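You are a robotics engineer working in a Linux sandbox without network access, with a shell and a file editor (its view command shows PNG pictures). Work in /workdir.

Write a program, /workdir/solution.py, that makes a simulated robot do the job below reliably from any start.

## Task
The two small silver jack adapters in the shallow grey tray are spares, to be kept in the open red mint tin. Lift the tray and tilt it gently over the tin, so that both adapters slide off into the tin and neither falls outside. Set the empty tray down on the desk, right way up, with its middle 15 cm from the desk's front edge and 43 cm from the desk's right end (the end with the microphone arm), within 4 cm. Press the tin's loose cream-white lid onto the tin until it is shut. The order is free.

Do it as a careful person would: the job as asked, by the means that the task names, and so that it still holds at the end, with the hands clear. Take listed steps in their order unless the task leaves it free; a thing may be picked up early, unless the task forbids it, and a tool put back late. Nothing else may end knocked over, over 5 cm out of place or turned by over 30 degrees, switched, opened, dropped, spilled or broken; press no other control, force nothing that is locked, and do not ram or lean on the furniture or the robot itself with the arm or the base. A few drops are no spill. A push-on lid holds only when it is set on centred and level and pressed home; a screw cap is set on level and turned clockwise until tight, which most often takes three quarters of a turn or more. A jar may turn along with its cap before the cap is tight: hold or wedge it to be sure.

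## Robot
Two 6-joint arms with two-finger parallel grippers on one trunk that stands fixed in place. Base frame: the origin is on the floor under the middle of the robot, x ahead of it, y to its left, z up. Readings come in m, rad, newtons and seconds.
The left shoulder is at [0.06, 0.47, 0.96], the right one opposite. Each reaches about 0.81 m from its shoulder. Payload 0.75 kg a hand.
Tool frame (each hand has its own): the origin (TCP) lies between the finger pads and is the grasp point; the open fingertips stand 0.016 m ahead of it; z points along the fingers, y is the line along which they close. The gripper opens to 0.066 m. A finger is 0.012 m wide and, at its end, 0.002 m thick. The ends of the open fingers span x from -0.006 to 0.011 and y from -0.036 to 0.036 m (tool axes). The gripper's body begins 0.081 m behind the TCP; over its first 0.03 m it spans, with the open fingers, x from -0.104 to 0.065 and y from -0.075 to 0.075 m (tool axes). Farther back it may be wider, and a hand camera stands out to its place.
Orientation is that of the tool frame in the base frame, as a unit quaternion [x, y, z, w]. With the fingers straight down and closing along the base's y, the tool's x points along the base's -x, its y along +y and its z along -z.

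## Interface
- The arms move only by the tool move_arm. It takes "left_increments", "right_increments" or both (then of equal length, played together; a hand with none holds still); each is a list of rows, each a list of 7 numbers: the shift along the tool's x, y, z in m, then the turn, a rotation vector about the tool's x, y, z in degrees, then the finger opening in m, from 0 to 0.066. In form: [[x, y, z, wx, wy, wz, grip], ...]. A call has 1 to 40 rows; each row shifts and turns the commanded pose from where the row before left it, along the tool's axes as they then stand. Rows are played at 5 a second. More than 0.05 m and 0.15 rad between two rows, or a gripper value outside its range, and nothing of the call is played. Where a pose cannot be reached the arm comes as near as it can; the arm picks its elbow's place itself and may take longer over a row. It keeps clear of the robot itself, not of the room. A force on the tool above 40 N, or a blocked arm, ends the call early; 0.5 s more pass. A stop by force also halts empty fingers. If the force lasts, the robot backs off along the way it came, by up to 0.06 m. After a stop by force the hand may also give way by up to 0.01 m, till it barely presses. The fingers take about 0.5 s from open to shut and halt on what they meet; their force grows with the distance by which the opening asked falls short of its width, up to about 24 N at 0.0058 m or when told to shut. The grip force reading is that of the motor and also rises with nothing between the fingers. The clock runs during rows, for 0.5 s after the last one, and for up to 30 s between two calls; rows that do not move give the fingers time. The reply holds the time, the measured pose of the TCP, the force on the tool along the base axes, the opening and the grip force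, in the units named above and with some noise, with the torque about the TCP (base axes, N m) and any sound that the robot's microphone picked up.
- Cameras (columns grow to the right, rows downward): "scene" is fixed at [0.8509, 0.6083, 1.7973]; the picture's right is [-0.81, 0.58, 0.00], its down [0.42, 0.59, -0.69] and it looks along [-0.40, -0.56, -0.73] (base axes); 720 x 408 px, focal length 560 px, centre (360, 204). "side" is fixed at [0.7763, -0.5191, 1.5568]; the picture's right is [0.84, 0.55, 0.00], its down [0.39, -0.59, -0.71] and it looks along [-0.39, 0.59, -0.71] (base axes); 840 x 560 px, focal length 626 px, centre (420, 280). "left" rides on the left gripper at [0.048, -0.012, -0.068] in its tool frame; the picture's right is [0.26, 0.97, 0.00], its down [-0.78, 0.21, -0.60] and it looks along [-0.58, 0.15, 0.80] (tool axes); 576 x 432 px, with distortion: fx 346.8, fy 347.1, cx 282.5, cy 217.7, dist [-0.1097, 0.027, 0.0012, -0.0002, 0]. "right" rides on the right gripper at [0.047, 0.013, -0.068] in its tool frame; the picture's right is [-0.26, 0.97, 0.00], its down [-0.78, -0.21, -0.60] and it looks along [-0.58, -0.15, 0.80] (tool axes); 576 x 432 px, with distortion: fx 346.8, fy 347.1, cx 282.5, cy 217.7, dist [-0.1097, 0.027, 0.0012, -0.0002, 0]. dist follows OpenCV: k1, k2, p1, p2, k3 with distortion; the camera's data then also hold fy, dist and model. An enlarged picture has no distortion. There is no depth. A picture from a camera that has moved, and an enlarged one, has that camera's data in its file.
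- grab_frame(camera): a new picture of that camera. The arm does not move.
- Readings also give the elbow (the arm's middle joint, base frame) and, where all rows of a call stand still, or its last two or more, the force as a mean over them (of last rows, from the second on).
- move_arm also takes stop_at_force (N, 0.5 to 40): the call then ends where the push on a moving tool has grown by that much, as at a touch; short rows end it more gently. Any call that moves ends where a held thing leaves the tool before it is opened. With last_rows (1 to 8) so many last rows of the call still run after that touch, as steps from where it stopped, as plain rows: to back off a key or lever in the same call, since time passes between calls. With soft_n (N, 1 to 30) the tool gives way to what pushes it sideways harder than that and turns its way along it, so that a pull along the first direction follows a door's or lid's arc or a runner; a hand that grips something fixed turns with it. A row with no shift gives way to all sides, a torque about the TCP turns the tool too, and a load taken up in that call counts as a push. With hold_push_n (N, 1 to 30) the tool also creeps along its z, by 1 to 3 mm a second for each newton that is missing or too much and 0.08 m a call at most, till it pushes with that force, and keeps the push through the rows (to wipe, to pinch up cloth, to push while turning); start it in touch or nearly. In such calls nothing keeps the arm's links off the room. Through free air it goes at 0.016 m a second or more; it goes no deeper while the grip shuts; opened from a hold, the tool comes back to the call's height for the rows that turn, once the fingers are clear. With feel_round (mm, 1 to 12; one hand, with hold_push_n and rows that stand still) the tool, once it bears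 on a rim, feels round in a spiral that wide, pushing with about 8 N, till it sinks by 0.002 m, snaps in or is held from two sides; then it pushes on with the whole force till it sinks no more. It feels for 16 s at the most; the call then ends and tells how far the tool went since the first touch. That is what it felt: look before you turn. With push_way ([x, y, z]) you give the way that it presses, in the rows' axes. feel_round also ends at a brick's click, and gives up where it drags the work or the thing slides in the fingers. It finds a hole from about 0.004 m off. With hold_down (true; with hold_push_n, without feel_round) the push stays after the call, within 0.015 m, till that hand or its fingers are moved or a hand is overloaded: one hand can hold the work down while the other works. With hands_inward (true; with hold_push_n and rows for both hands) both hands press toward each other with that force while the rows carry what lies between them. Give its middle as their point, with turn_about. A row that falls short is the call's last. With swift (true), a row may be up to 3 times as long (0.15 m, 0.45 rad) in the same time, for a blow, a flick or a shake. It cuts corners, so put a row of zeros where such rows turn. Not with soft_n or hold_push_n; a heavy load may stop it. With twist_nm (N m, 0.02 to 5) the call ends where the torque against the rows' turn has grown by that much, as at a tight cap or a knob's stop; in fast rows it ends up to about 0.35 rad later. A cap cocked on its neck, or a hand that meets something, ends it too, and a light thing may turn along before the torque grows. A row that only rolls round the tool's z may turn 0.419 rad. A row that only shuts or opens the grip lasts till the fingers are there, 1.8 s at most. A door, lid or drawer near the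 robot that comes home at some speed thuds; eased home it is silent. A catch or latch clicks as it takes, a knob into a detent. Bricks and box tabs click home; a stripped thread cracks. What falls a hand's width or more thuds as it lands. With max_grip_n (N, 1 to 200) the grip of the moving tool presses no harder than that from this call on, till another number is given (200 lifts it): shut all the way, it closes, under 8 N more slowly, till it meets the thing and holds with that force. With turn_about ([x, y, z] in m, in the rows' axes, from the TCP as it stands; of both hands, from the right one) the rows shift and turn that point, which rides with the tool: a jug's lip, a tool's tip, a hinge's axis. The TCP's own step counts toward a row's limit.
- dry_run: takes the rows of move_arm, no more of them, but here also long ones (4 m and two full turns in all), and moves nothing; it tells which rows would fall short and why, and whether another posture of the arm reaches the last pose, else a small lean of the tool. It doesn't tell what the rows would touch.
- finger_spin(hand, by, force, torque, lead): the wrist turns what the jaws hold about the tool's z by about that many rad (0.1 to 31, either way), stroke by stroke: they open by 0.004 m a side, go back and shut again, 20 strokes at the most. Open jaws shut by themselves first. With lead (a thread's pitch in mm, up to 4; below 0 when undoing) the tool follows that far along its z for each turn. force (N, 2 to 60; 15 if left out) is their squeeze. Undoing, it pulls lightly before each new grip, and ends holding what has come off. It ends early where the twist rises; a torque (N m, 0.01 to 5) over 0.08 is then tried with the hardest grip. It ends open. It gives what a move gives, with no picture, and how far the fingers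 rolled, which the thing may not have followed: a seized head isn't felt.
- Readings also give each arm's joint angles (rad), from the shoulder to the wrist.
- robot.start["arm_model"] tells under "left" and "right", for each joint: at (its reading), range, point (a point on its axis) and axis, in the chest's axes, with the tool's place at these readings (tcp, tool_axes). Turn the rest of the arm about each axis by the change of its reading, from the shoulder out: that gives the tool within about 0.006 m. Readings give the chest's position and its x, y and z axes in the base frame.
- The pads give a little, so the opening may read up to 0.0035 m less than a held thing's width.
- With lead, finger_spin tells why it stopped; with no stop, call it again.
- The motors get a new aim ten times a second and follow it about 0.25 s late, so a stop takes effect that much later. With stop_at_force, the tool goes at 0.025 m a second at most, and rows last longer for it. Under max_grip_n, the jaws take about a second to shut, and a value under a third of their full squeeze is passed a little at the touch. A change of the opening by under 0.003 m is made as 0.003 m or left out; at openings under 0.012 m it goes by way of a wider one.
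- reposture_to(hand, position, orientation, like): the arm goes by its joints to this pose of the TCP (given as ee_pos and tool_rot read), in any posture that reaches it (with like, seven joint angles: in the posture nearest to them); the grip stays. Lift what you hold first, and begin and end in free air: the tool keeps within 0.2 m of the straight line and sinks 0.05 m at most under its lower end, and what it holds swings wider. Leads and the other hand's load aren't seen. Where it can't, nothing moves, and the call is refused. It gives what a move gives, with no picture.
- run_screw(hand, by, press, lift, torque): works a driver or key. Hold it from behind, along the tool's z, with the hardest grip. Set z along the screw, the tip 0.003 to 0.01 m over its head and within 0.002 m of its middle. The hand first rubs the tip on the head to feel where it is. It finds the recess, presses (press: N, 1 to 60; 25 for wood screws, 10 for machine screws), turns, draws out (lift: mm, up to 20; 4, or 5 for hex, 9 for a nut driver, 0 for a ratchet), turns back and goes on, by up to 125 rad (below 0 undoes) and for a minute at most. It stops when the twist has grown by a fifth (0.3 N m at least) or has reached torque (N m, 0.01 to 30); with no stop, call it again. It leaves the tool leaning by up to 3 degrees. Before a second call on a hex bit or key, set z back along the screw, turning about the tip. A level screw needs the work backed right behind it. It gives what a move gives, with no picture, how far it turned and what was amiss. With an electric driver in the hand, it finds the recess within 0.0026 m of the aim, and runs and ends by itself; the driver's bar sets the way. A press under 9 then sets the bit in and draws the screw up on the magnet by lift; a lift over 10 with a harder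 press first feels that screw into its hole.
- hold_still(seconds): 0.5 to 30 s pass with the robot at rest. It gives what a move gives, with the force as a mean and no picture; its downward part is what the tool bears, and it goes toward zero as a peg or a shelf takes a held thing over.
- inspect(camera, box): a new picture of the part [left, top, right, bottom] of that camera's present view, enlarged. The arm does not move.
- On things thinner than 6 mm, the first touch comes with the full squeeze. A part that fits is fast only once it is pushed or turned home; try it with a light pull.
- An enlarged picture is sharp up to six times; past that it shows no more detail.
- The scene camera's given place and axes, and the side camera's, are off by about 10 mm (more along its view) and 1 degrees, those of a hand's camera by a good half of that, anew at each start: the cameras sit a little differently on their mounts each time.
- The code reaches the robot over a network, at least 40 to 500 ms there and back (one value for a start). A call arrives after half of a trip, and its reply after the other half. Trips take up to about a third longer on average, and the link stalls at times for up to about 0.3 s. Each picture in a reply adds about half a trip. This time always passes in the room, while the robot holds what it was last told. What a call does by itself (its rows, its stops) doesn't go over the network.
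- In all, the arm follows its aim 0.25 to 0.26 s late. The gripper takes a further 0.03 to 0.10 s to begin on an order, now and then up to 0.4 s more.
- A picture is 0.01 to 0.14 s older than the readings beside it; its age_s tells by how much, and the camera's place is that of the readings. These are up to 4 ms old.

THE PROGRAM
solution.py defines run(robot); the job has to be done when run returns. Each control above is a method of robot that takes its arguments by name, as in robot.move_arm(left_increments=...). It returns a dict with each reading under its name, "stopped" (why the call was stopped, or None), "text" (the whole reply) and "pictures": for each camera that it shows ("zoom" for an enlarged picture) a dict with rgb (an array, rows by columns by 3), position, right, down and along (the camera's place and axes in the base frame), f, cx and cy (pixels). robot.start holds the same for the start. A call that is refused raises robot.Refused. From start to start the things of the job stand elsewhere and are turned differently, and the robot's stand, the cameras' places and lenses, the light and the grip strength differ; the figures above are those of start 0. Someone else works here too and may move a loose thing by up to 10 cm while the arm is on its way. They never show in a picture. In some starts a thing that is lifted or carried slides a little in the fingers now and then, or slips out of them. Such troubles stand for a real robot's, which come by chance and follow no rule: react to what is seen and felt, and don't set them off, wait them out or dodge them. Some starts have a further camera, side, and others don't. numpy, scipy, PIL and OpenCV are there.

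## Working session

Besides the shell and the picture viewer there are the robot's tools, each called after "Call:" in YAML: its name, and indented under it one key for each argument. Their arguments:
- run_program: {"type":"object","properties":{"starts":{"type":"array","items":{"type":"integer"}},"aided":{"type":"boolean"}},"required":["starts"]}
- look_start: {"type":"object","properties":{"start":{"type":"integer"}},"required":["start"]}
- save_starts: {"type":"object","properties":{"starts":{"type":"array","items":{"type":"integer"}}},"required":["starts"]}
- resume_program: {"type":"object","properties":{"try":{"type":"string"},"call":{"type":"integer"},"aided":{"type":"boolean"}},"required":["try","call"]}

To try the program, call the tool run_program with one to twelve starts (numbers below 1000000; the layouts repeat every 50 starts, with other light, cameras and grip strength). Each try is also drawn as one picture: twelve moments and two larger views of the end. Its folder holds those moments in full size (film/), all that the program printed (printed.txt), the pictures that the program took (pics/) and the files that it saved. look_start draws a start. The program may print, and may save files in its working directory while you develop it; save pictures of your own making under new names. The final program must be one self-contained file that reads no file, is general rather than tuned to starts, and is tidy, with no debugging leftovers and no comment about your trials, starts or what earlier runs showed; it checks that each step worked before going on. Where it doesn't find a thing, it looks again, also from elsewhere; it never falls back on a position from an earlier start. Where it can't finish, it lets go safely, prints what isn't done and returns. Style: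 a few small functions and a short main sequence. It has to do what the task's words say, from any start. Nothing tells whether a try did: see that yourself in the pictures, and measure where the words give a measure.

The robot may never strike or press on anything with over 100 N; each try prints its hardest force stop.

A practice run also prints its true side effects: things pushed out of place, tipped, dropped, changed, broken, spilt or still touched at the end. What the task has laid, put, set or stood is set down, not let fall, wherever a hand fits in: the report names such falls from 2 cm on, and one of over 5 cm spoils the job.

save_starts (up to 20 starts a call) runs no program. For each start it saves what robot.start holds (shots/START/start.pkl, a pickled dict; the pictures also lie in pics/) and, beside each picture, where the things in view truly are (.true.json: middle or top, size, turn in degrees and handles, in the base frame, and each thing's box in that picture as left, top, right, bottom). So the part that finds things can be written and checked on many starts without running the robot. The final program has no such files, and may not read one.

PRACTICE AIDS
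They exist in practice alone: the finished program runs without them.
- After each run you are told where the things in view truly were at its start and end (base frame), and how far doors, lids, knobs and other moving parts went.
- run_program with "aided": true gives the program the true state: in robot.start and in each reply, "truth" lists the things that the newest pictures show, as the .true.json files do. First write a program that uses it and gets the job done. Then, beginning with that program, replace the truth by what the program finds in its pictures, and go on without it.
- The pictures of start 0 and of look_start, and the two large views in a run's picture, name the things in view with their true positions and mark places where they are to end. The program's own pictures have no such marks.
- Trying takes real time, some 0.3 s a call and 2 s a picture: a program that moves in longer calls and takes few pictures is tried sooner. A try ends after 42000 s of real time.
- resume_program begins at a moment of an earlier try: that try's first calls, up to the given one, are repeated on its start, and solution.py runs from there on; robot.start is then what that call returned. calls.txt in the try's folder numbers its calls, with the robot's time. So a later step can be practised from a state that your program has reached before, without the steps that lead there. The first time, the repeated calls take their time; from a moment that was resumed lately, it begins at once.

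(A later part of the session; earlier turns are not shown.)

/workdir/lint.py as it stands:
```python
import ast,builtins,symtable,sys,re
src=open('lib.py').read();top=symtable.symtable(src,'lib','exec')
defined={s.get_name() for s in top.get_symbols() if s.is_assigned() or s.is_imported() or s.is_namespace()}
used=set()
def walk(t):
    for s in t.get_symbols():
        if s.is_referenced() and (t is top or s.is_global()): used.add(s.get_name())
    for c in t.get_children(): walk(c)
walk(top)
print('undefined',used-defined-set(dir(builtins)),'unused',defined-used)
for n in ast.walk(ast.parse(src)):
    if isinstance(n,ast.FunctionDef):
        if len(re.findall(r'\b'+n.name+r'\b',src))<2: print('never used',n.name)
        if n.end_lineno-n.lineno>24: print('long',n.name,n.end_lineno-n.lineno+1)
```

View /workdir/v/a.png

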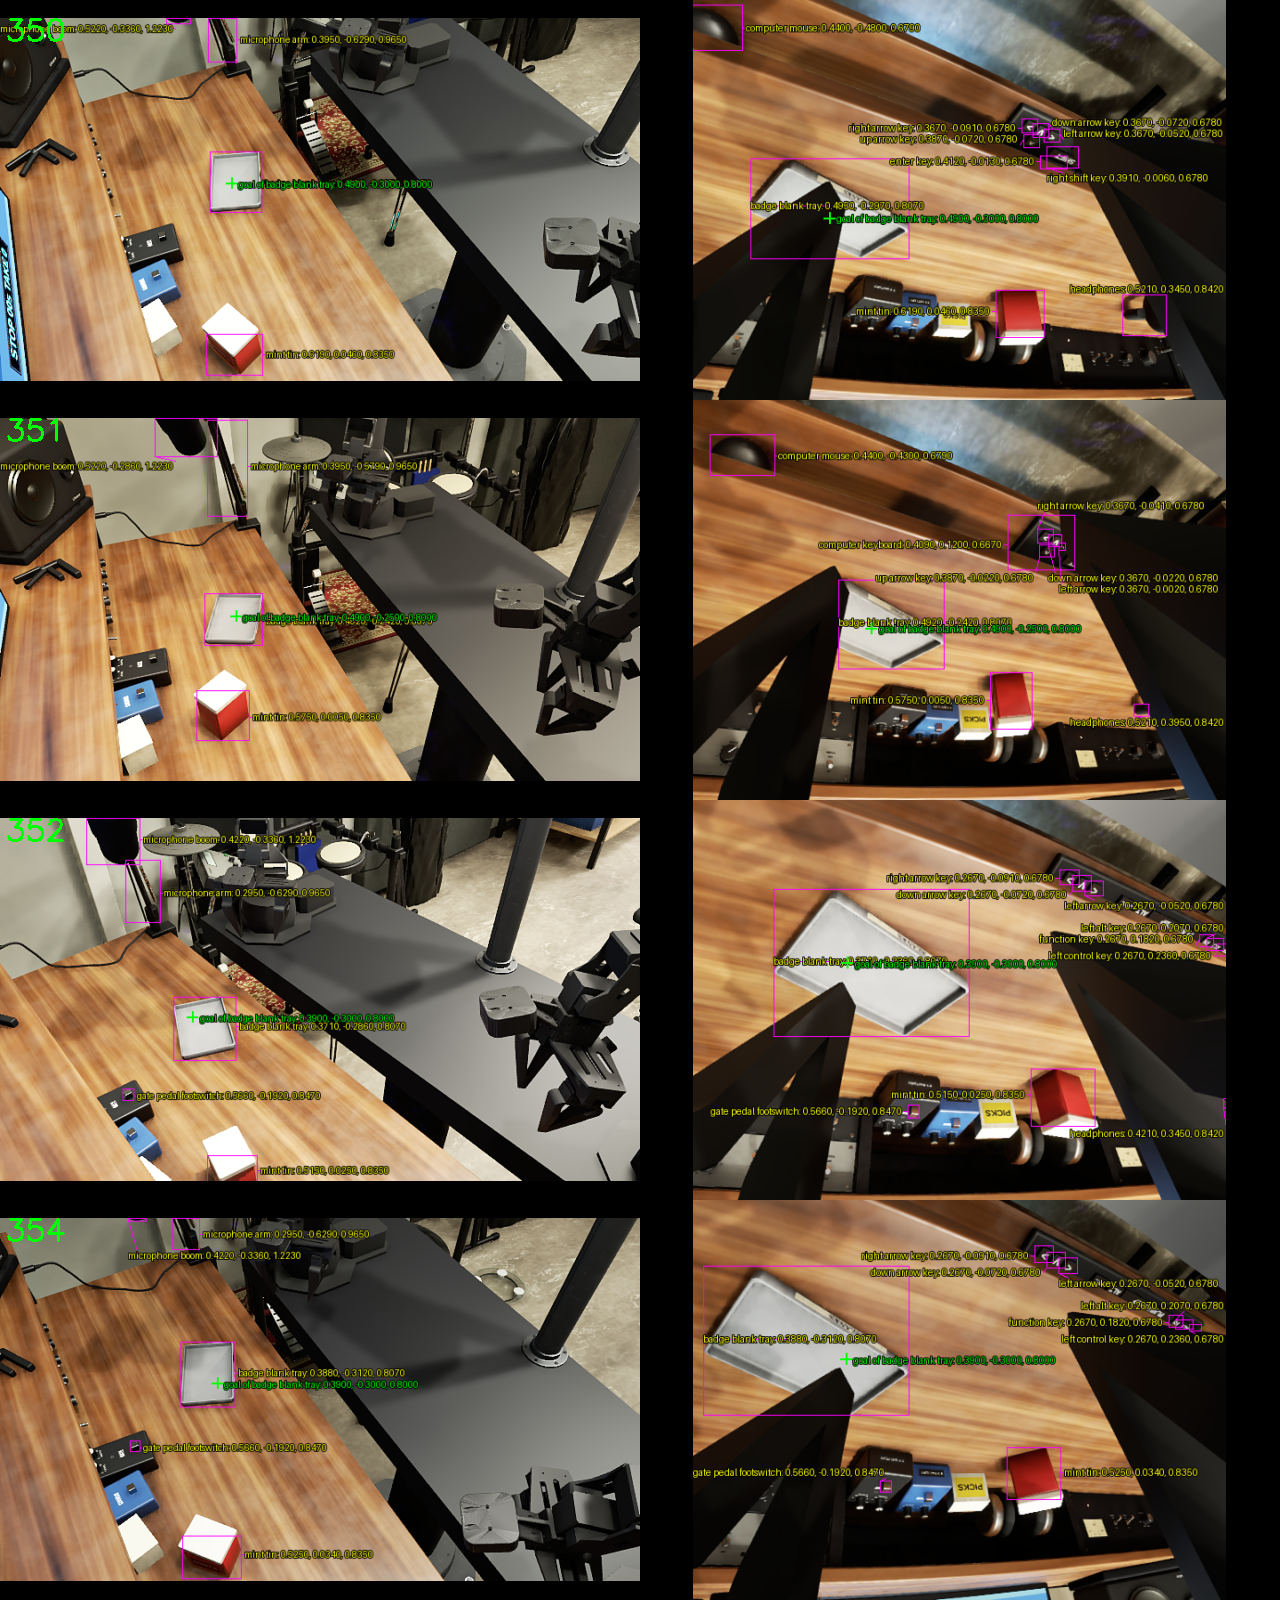

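View /workdir/runs/085_start345/film.png

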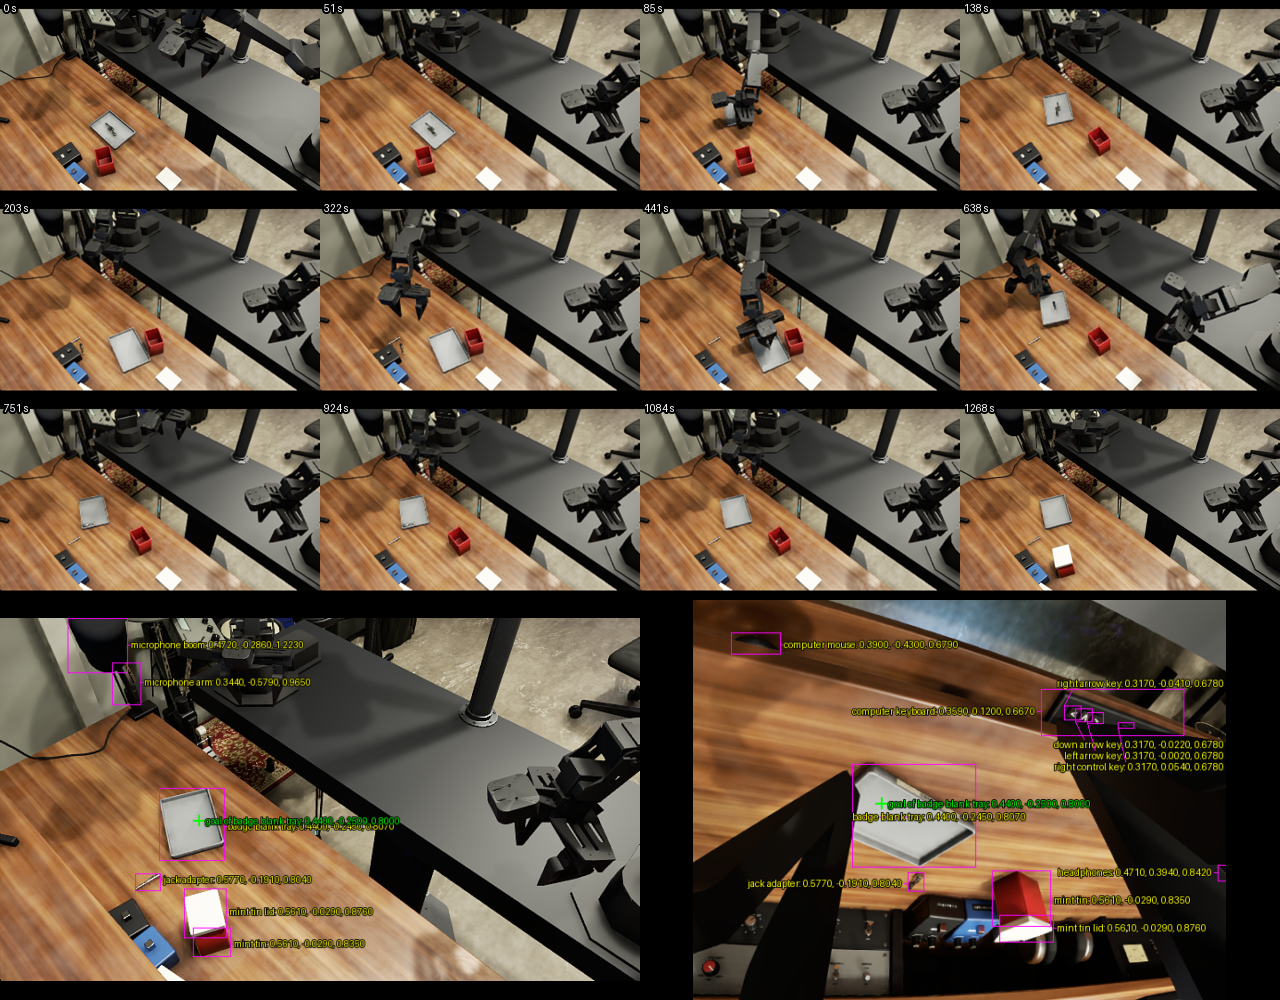

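```bash
cd /workdir && cmp solution.py final_v17.py && echo same && python3 lint.py; wc -l solution.py; ls -d */ | head -50; ls -dt runs/* 2>/dev/null | head -5
```

```text
same
undefined set() unused {'run'}
long fit 27
1356 solution.py
new/
pics/
runs/
shots/
src/
src_v1/
src_v10/
src_v11/
src_v12/
src_v13/
src_v14/
src_v15/
src_v16/
src_v17/
src_v2/
src_v3/
src_v4/
src_v5/
src_v6/
src_v7/
src_v8/
src_v9/
start0/
v/
runs/085_start345
runs/085_start354
runs/085_start349
runs/085_start344
runs/085_start343
```

```bash
cd /workdir && sed -n 1,420p solution.py
```

```text
"""Pour two jack adapters from a tray into a tin, set the tray down and shut the tin.

The arms' readings are some degrees off, so each grasp, the pouring and the lid are steered by
what the hands' cameras see of the things themselves. The main sequence is run, at the end.

Poses are 4 x 4 matrices in the base frame, lengths are in metres and angles in degrees.
A thing's frame lies in the middle of its underside, with x along its length.
"""
import re
from collections import namedtuple
from contextlib import suppress
from functools import partial
from itertools import product

import cv2
import numpy as np
from numpy.linalg import inv, norm
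from scipy.ndimage import binary_opening, gaussian_filter1d
from scipy.spatial.distance import cdist
from scipy.spatial.transform import Rotation


class Trouble(Exception):
    """A step did not work."""


# ---------------------------------------------------------------- poses

def frame(rotation=np.eye(3), position=(0, 0, 0)):
    T = np.eye(4)
    T[:3, :3], T[:3, 3] = rotation, position
    return T


def shift(x=0.0, y=0.0, z=0.0):
    return frame(position=(x, y, z))


def turn(axis, degrees):
    i, j = {'x': (1, 2), 'y': (2, 0), 'z': (0, 1)}[axis]
    c, s, T = np.cos(np.radians(degrees)), np.sin(np.radians(degrees)), np.eye(4)
    T[i, i], T[i, j], T[j, i], T[j, j] = c, -s, s, c
    return T


def twist(vector):
    """The pose of a shift and a rotation vector (rad), given as six numbers."""
    return frame(Rotation.from_rotvec(vector[3:]).as_matrix(), vector[:3])


def apply(T, points):
    return np.asarray(points) @ T[:3, :3].T + T[:3, 3]


def rotation_vector(T):
    return Rotation.from_matrix(T[:3, :3]).as_rotvec()


def heading(T):
    return np.degrees(np.arctan2(T[1, 0], T[0, 0]))


def tilt(T):
    return np.degrees(np.arccos(min(T[2, 2], 1)))


def level(T):
    """A pose with its tilt taken out."""
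    return shift(*T[:3, 3]) @ turn('z', heading(T))


def apart(A, B):
    """The level distance between two poses."""
    return norm((A - B)[:2, 3])


def facing(T, like):
    """T or T turned by half a turn, whichever heads more like the other pose."""
    return T if T[:2, 0] @ like[:2, 0] >= 0 else T @ turn('z', 180)


def reread(goal, before, now):
    """A goal shifted by the gap between two readings of a thing, unless that has been moved."""
    return shift(*(now - before)[:3, 3]) @ goal if apart(before, now) < 0.045 else goal


def hand(x, y, z, yaw=0, lean=0):
    """A tool pose with the fingers down, their tips leaning toward the heading yaw."""
    return shift(x, y, z) @ turn('z', yaw) @ turn('y', 180 - lean)


def pinch(x, y, z, yaw, lean):
    """Like hand, for the point between the pads' ends."""
    return hand(x, y, z, yaw, lean) @ shift(z=-0.012)


def hover(T):
    """The tool pose from which a grasp is begun and to which the hand withdraws."""
    return shift(z=0.035) @ T @ shift(z=-0.02)


def between(A, B, stride):
    """Poses from A (left out) to B, at most a stride apart; a radian counts as 0.22 m."""
    way, swing = (B - A)[:3, 3], rotation_vector(inv(A) @ B)
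    count = int(max(norm(way), 0.22 * norm(swing)) / stride) + 1
    return [shift(*way * t) @ A @ twist(np.r_[0, 0, 0, swing * t])
            for t in np.arange(1, count + 1) / count]


# ---------------------------------------------------------------- the things' colours and shapes

def redness(r, g, b):
    return (r - 1.6 * g + 0.6 * np.minimum(b, g)) / (r + 25)


def greyness(r, g, b):
    return (np.minimum(r, b) + 1) / (np.maximum(r, b) + 15)


def whiteness(r, g, b):
    return np.minimum(r, b) / 255


def woodiness(r, g, b):
    return (r - b) / 255


def darkness(r, g, b):
    return -np.log(r + 40)


def ring(length, width, radius, z):
    """The corner points of a level rectangle with rounded corners."""
    angles = np.radians([a + 90 * k for k in range(4) for a in (0, 30, 60, 90)])
    corners = np.repeat([[1, 1], [-1, 1], [-1, -1], [1, -1]], 4, 0)
    middles = corners * [length / 2 - radius, width / 2 - radius]
    return np.c_[middles + radius * np.c_[np.cos(angles), np.sin(angles)], np.full(16, z)]


def solid(length, width, radius, *levels):
    """The points of a rounded block, from an inset and a height for each of its levels."""
    return np.vstack([ring(length - 2 * inset, width - 2 * inset, radius - inset, z)
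                      for inset, z in levels])


def loop(points):
    """The edges from each of the points to the next."""
    return list(zip(points, np.roll(points, -1, 0)))


# A shape stands out by a colour measure along the silhouette of one of its hulls, and along the
# inner edges of its rim. Edges are looked for within ever shorter reaches, in pixels.
# Three weights rank its fits: whole favours those at whose silhouette the colour ends, pull
# those near the guess, and flat those that lie in the plane of the guess.
Shape = namedtuple('Shape', 'name length width height colour hulls rim whole pull flat reaches',
                   defaults=[[], 0, 0, 0, (12, 8, 5, 3, 3)])
TRAY_WALL, TRAY_FLOOR, TIN_WALL = 0.0025, 0.0035, 0.002
TRAY_TOP = ring(0.15, 0.1, 0.005, 0.014)
TRAY_RIM = loop(ring(0.145, 0.095, 0.003, 0.014))
TIN = Shape('tin', 0.065, 0.05, 0.07, redness, [solid(0.065, 0.05, 0.003, (0, 0), (0, 0.07))])
LID = Shape('lid', 0.068, 0.053, 0.012, whiteness, [ring(0.068, 0.053, 0.003, 0.012)])
ADAPTER = Shape('adapter', 0.046, 0.007, 0.009, greyness, [ring(0.046, 0.008, 0.002, 0.005)])
# The tray has four hulls, since its long and its short outer walls may each be lit or dark.
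TRAY = Shape('tray', 0.15, 0.1, 0.014, greyness,
             [np.r_[TRAY_TOP, ring(length, width, 0.005, 0)]
              for length, width in product((0.15, 0.1), (0.1, 0.05))], pull=0.04, flat=1)
TILTED_TRAY = TRAY._replace(
    hulls=[solid(0.15, 0.1, 0.005, (0.001, 0), (0, 0.001), (0, 0.014))],
    rim=TRAY_RIM[11:], whole=0.5, pull=0.1, flat=0, reaches=(24, 16, *TRAY.reaches))
# While the lid is set on, it and the tin are so near that their rounded edges matter.
SHADED_TIN = TIN._replace(
    hulls=[solid(0.065, 0.05, 0.004, (0, 0), (0, 0.0693), (0.0007, 0.07))],
    rim=loop(ring(0.0604, 0.0454, 0.002, 0.0697)), whole=1, flat=2)
HELD_LID = LID._replace(  # without its lower edge, which is dark
    hulls=[solid(0.068, 0.053, 0.003, (0, 0.0024), (0, 0.0093), (0.0008, 0.0112), (0.0027, 0.012))])
AROUND_LID = solid(0.072, 0.057, 0.003, (0, -0.002), (0, 0.014))


# ---------------------------------------------------------------- fitting shapes to pictures

class Picture:
    """A camera's picture with its lens and its pose."""

    def __init__(self, data):
        self.rgb = cv2.GaussianBlur(data['rgb'].astype(np.float32), (0, 0), 0.7)
        axes = np.array([data['right'], data['down'], data['along']]).T
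        self.pose = frame(Rotation.from_matrix(axes).as_matrix(), data['position'])
        self.focal = np.array([data['f'], data.get('fy', data['f'])])
        self.centre = np.array([data['cx'], data['cy']]) - 0.5
        self.distortion = data.get('dist', np.zeros(5))

    def colour(self, measure, hidden=None):
        """The image of a colour measure; NaN behind the hull of the hidden points."""
        image = measure(*cv2.split(self.rgb)).astype(np.float32)
        if hidden is not None:
            cv2.fillConvexPoly(image, cv2.convexHull(np.int32(self.project(hidden))), np.nan)
        return image

    def project(self, points):
        """The pixels at which points of the base frame appear."""
        x, y, z = np.moveaxis(apply(inv(self.pose), points), -1, 0)
        x, y = np.clip([x, y] / np.maximum(z, 1e-6), -1.5, 1.5)
        k1, k2, p1, p2, _ = self.distortion
        r = x * x + y * y
        gain = 1 + k1 * r + k2 * r * r + 2 * (p1 * y + p2 * x)
        return np.stack([x * gain + p2 * r, y * gain + p1 * r], -1) * self.focal + self.centre

    def scale(self, T):
        """Pixels per metre at a pose."""
        return self.focal[0] / max((inv(self.pose) @ T)[2, 3], 0.05)

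    def height(self, T):
        """How high the camera is above the plane of a pose."""
        return (inv(T) @ self.pose)[2, 3]


def sample(image, pixels):
    """The image's values at a grid of pixels; NaN outside the image."""
    return cv2.remap(image, pixels.astype(np.float32), None, cv2.INTER_LINEAR,
                     borderValue=(np.nan,) * 3)


def overhead(picture, measure, plane, xs, ys):
    """A colour measure as seen from above on a plane, with a row for each x."""
    grid = np.stack([*np.meshgrid(xs, ys, indexing='ij'), np.zeros((len(xs), len(ys)))], -1)
    return sample(picture.colour(measure), picture.project(apply(plane, grid)))


def silhouette(picture, hull, T):
    """The edges that bound a hull in the picture, as pairs of points in its own frame."""
    pixels = picture.project(apply(T, hull)).astype(np.float32)
    return loop(hull[cv2.convexHull(pixels, returnPoints=False).ravel()])


def outline(picture, hull, rim, T):
    return silhouette(picture, hull, T) + rim


def tray_edges(picture, T):
    """Where the tray's foot and its bright rim may stand out."""
    foot = [(a, b) for a, b in silhouette(picture, TRAY.hulls[0], T) if a[2] + b[2] == 0]
    return foot + outline(picture, TRAY_TOP, TRAY_RIM, T)


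def finger_edges(opening):
    """The edges of both fingers' ends that a hand's camera sees, in the tool frame."""
    corners = np.array([[10.7, 9.3, -1.1], [6.2, 1.9, 18.9], [6.2, -0.1, 18.9],
                        [-3.4, -0.1, 18.9], [-10.8, 1.9, -1.1]]) / 1000 + [0, opening / 2, 0]
    edges = [(corners[i + 1], corners[i]) for i in (0, 2, 3)]
    return edges + [(b * [1, -1, 1], a * [1, -1, 1]) for a, b in edges]


def trace(picture, edges, T, spacing):
    """Points along the edges and the outward normal of each in the picture."""
    points, ways = [], []
    for a, b in edges:
        count = round(norm(b - a) / spacing)
        points += [a + (b - a) * (k + 0.5) / count for k in range(count)]
        ways += [b - a] * count
    points, ways = np.array(points), np.array(ways)
    way = picture.project(apply(T, points + 0.01 * ways)) - picture.project(apply(T, points))
    return points, way[:, ::-1] * [1, -1] / (norm(way, axis=1, keepdims=True) + 1e-9)


def scan(picture, image, edges, T, span, spacing):
    """For several depths: the best contrast across the edges within the span, and its pose."""
    steps = np.linspace(-span, span, 17)
    points, normals = trace(picture, edges, T, spacing)
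    normals = normals * max(0.1 * span * picture.scale(T), 2)
    for depth in np.linspace(-1.2 * span, 1.2 * span, 7):
        shifts = np.array(list(product(steps, steps, [depth]))) @ picture.pose[:3, :3].T
        pixels = picture.project(apply(T, points) + shifts[:, None])
        contrast = sample(image, pixels - normals) - sample(image, pixels + normals)
        scores = np.clip(np.nan_to_num(contrast), -0.2, 0.2).mean(1)
        yield scores.max(), shift(*shifts[scores.argmax()]) @ T


def best_poses(scans, count):
    """The poses with the highest contrasts in some scans."""
    found = [pair for pairs in scans for pair in pairs]
    return [T for _, T in sorted(found, key=lambda pair: -pair[0])[:count]]


def nearest_edges(image, pixels, normals, reach):
    """Where the image falls most steeply along each normal, and how far to trust that."""
    steps = np.arange(-reach - 3, reach + 3.1, 0.5)
    profiles = sample(image, pixels[:, None] + steps[:, None] * normals[:, None])
    slopes = np.nan_to_num(-2 * gaussian_filter1d(profiles, 1.5, order=1, mode='nearest'))
    k = 6 + np.argmax(slopes[:, 6:-6] * (1 - 0.4 * (steps[6:-6] / reach) ** 2), 1)
    a, b, c = (slopes[np.arange(len(k)), k + i] for i in (-1, 0, 1))
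    offsets = steps[k] + np.clip(0.25 * (a - c) / np.minimum(a - 2 * b + c, -1e-9), -0.5, 0.5)
    return pixels + offsets[:, None] * normals, (b > 0.015) * np.clip(b / 0.05, 0, 1)


def refine(picture, image, edges_at, T, spacing, leeway, reaches=TIN.reaches):
    """Fit a pose to the image's edges. Returns it and the share of edge points that agree."""
    def misfit(x):
        return ((picture.project(apply(T @ twist(x), points)) - found) * normals).sum(1)

    prior, x = np.diag(np.array(leeway) ** -2.0), np.zeros(6)
    for reach in reaches:
        points, normals = trace(picture, edges_at(T @ twist(x)), T @ twist(x), spacing)
        pixels = picture.project(apply(T @ twist(x), points))
        found, trust = nearest_edges(image, pixels, normals, reach)
        for _ in range(4):
            r = misfit(x)
            J = np.array([(misfit(x + 1e-5 * e) - r) / 1e-5 for e in np.eye(6)])
            weighted = J * trust / (1 + (4 * r / reach) ** 2) ** 2 / (reach / 2) ** 2
            x = x - np.linalg.solve(weighted @ J.T + prior, weighted @ r + prior @ x)
    return T @ twist(x), np.mean(trust / (1 + (misfit(x) / 1.5) ** 4))


def wholeness(picture, image, shape, T):
    """From -1 to 1: how far the shape's colour ends at its silhouette."""
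    points, normals = trace(picture, silhouette(picture, shape.hulls[0], T), T, shape.length / 48)
    steps = np.array([-1.5, 1.5, 3, 5, 7, 9])[:, None, None] / 1000 * picture.scale(T)
    inside, *outside = sample(image, picture.project(apply(T, points)) + steps * normals)
    return np.clip(np.nan_to_num(inside - np.fmax.reduce(outside)) / 0.15, -1, 1).mean()


def fit(picture, shape, guess, span, turns=(0,), axis='z', sway=0.08, hidden=None, shown=0.2):
    """The pose of a shape near a guess, and the share of its outline in view that agrees.

    The guess is shifted by up to the span, turned about the axis by each of the turns and
    swayed by about that many rad. What lies behind the hull of the hidden points is left out.
    At least the share shown of the outline counts as in view.
    """
    image, spacing = picture.colour(shape.colour, hidden), shape.length / 12
    leeway, fits = (0.03, 0.03, 0.03, sway, sway, sway), []
    for hull in shape.hulls:
        edges_at = partial(outline, picture, hull, shape.rim)
        scans = (scan(picture, image, edges_at(T), T, span, spacing)
                 for T in (guess @ turn(axis, angle) for angle in turns))
        fits += [refine(picture, image, edges_at, T, spacing / 4, leeway, shape.reaches)
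                 for T in best_poses(scans, 4 + 3 * len(turns[:4]))]
    if shape is TRAY:
        image, edges_at = picture.colour(whiteness), partial(tray_edges, picture)
        fits = [refine(picture, image, edges_at, T, spacing / 4, leeway, reaches)
                for T, _ in fits for reaches in (shape.reaches, shape.reaches[2:])]
    merits = [seen + shape.whole * wholeness(picture, image, shape, T)
              - shape.pull * (norm((T - guess)[:3, 3]) / span) ** 2
              - shape.flat * ((picture.height(T) - picture.height(guess)) / 0.06) ** 2
              for T, seen in fits]
    T, seen = fits[np.argmax(merits)]
    points, _ = trace(picture, edges_at(T), T, spacing / 4)
    in_view = np.isfinite(sample(image, picture.project(apply(T, [points])))).mean()
    return T, seen / max(in_view, shown)


def fit_fingers(picture, tool, opening):
    """The tool's pose as its own camera sees it, and the share of the fingers' edges seen."""
    image, edges = picture.colour(darkness), finger_edges(opening)
    scans = (scan(picture, image, edges, shift(*depth * picture.pose[:3, 2]) @ tool, 0.016, 0.002)
             for depth in (-0.022, 0, 0.022))
    leeway = 0.005, 0.005, 0.008, 0.006, 0.006, 0.008
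    fits = [refine(picture, image, lambda T: edges, T, 0.001, leeway)
            for T in best_poses(scans, 3)]
    return max(fits, key=lambda pair: pair[1])


# ---------------------------------------------------------------- spotting things in pictures

def standing_out(image, cell, shape, ray, angle):
    """For each cell of an overhead image: how a shape there, seen along a ray, stands out."""
    hull, grid = shape.hulls[0], np.mgrid[-40:41, -40:41]
    leaning = np.outer(hull[:, 2] - hull[:, 2].mean(), ray / ray[2])
    corners = apply(turn('z', angle), hull) - leaning
    polygon = cv2.convexHull(np.int32(corners[:, 1::-1] / cell + 40.5))
    inside = cv2.fillConvexPoly(np.zeros((81, 81)), polygon, 1)
    rim = cv2.dilate(inside, np.ones((9, 9))) - inside
    x, y = np.tensordot(turn('z', -angle)[:2, :2] / [[shape.length], [shape.width]], grid, 1)
    masks = [inside] + [rim * (a > np.abs(b)) for a, b in ((x, y), (-x, y), (y, x), (-y, x))]
    middle, *sides = (cv2.filter2D(image, -1, mask / mask.sum()) for mask in masks)
    return 2 * middle - np.mean(sides, 0) - np.max(sides, 0)


def spots(picture, shape, near, radius, cell=0.003):
    """The likeliest poses of a shape that stands in the plane of near, within a radius of it."""
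    steps = np.arange(-radius - 0.1, radius + 0.1, cell)
    plane = shift(*near[:3, 3]) @ shift(z=shape.hulls[0][:, 2].mean())
    image = overhead(picture, shape.colour, plane, steps, steps)
    way = np.hypot(steps[:, None], steps) / radius
    free = ~np.isnan(image) & (way < 1)
    image = np.nan_to_num(image, nan=np.nanmedian(np.r_[image.ravel(), 0]))
    ray, peaks = (plane - picture.pose)[:3, 3], {}
    scores = np.array([standing_out(image, cell, shape, ray, a) for a in range(0, 180, 10)])
    while len(peaks) < 3 and np.max(free * scores) > 0:
        k, i, j = np.unravel_index(np.argmax(free * scores), scores.shape)
        peaks[steps[i], steps[j], 10 * k] = scores[k, i, j] * (1 - 0.3 * way[i, j] ** 2)
        free &= np.hypot(steps[:, None] - steps[i], steps - steps[j]) > 0.8 * shape.length
    return [shift(*near[:3, 3]) @ shift(x, y) @ turn('z', angle)
            for x, y, angle in sorted(peaks, key=peaks.get, reverse=True)]


def reddish_below(picture, lid):
    """Whether wood or the tin shows under a lid's edge, and not the sides of a white box."""
    below = solid(TIN.length, TIN.width, 0.015, (0, -0.01), (0, -0.02), (0, -0.03))
    image = picture.colour(redness, hidden=apply(lid, AROUND_LID))
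    return np.nansum(np.sign(sample(image, picture.project(apply(lid, [below]))) - 0.09)) > 0


def spot_adapter(picture, near, radius):
    """The pose of a small bright bar that has bare wood all round it, within a radius of near."""
    steps, origin = np.arange(-radius - 0.04, radius + 0.04, 0.001), shift(*near[:3, 3])
    plane = origin @ shift(z=0.005)
    image, wood = (np.nan_to_num(overhead(picture, measure, plane, steps, steps))
                   for measure in (ADAPTER.colour, woodiness))
    bars = np.uint8(cv2.morphologyEx(image, cv2.MORPH_TOPHAT, np.ones((21, 21))) > 0.15)
    bars = cv2.morphologyEx(bars, cv2.MORPH_CLOSE, np.ones((5, 5)))
    for contour in cv2.findContours(bars, cv2.RETR_EXTERNAL, cv2.CHAIN_APPROX_NONE)[0]:
        middle, sides, angle = cv2.minAreaRect(contour)
        y, x = steps[0] + 0.001 * np.array(middle)
        if 27 < max(sides) < 56 and 5 < min(sides) < 14 and np.hypot(x, y) < radius:
            box = np.int32(cv2.boxPoints((middle, np.add(sides, 16), angle)))
            rim = cv2.polylines(np.zeros_like(bars), [box], True, 1) > 0
            inside = cv2.fillPoly(np.zeros_like(bars), [contour], 1) > 0
            bare = (wood[rim] > 0.2) & (image[rim] < 0.64)
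            if np.percentile(image[inside], 80) > 0.68 and bare.mean() > 0.75:
                angle = 90 * (sides[0] > sides[1]) - angle
                return facing(origin @ shift(x, y) @ turn('z', angle), near)
```

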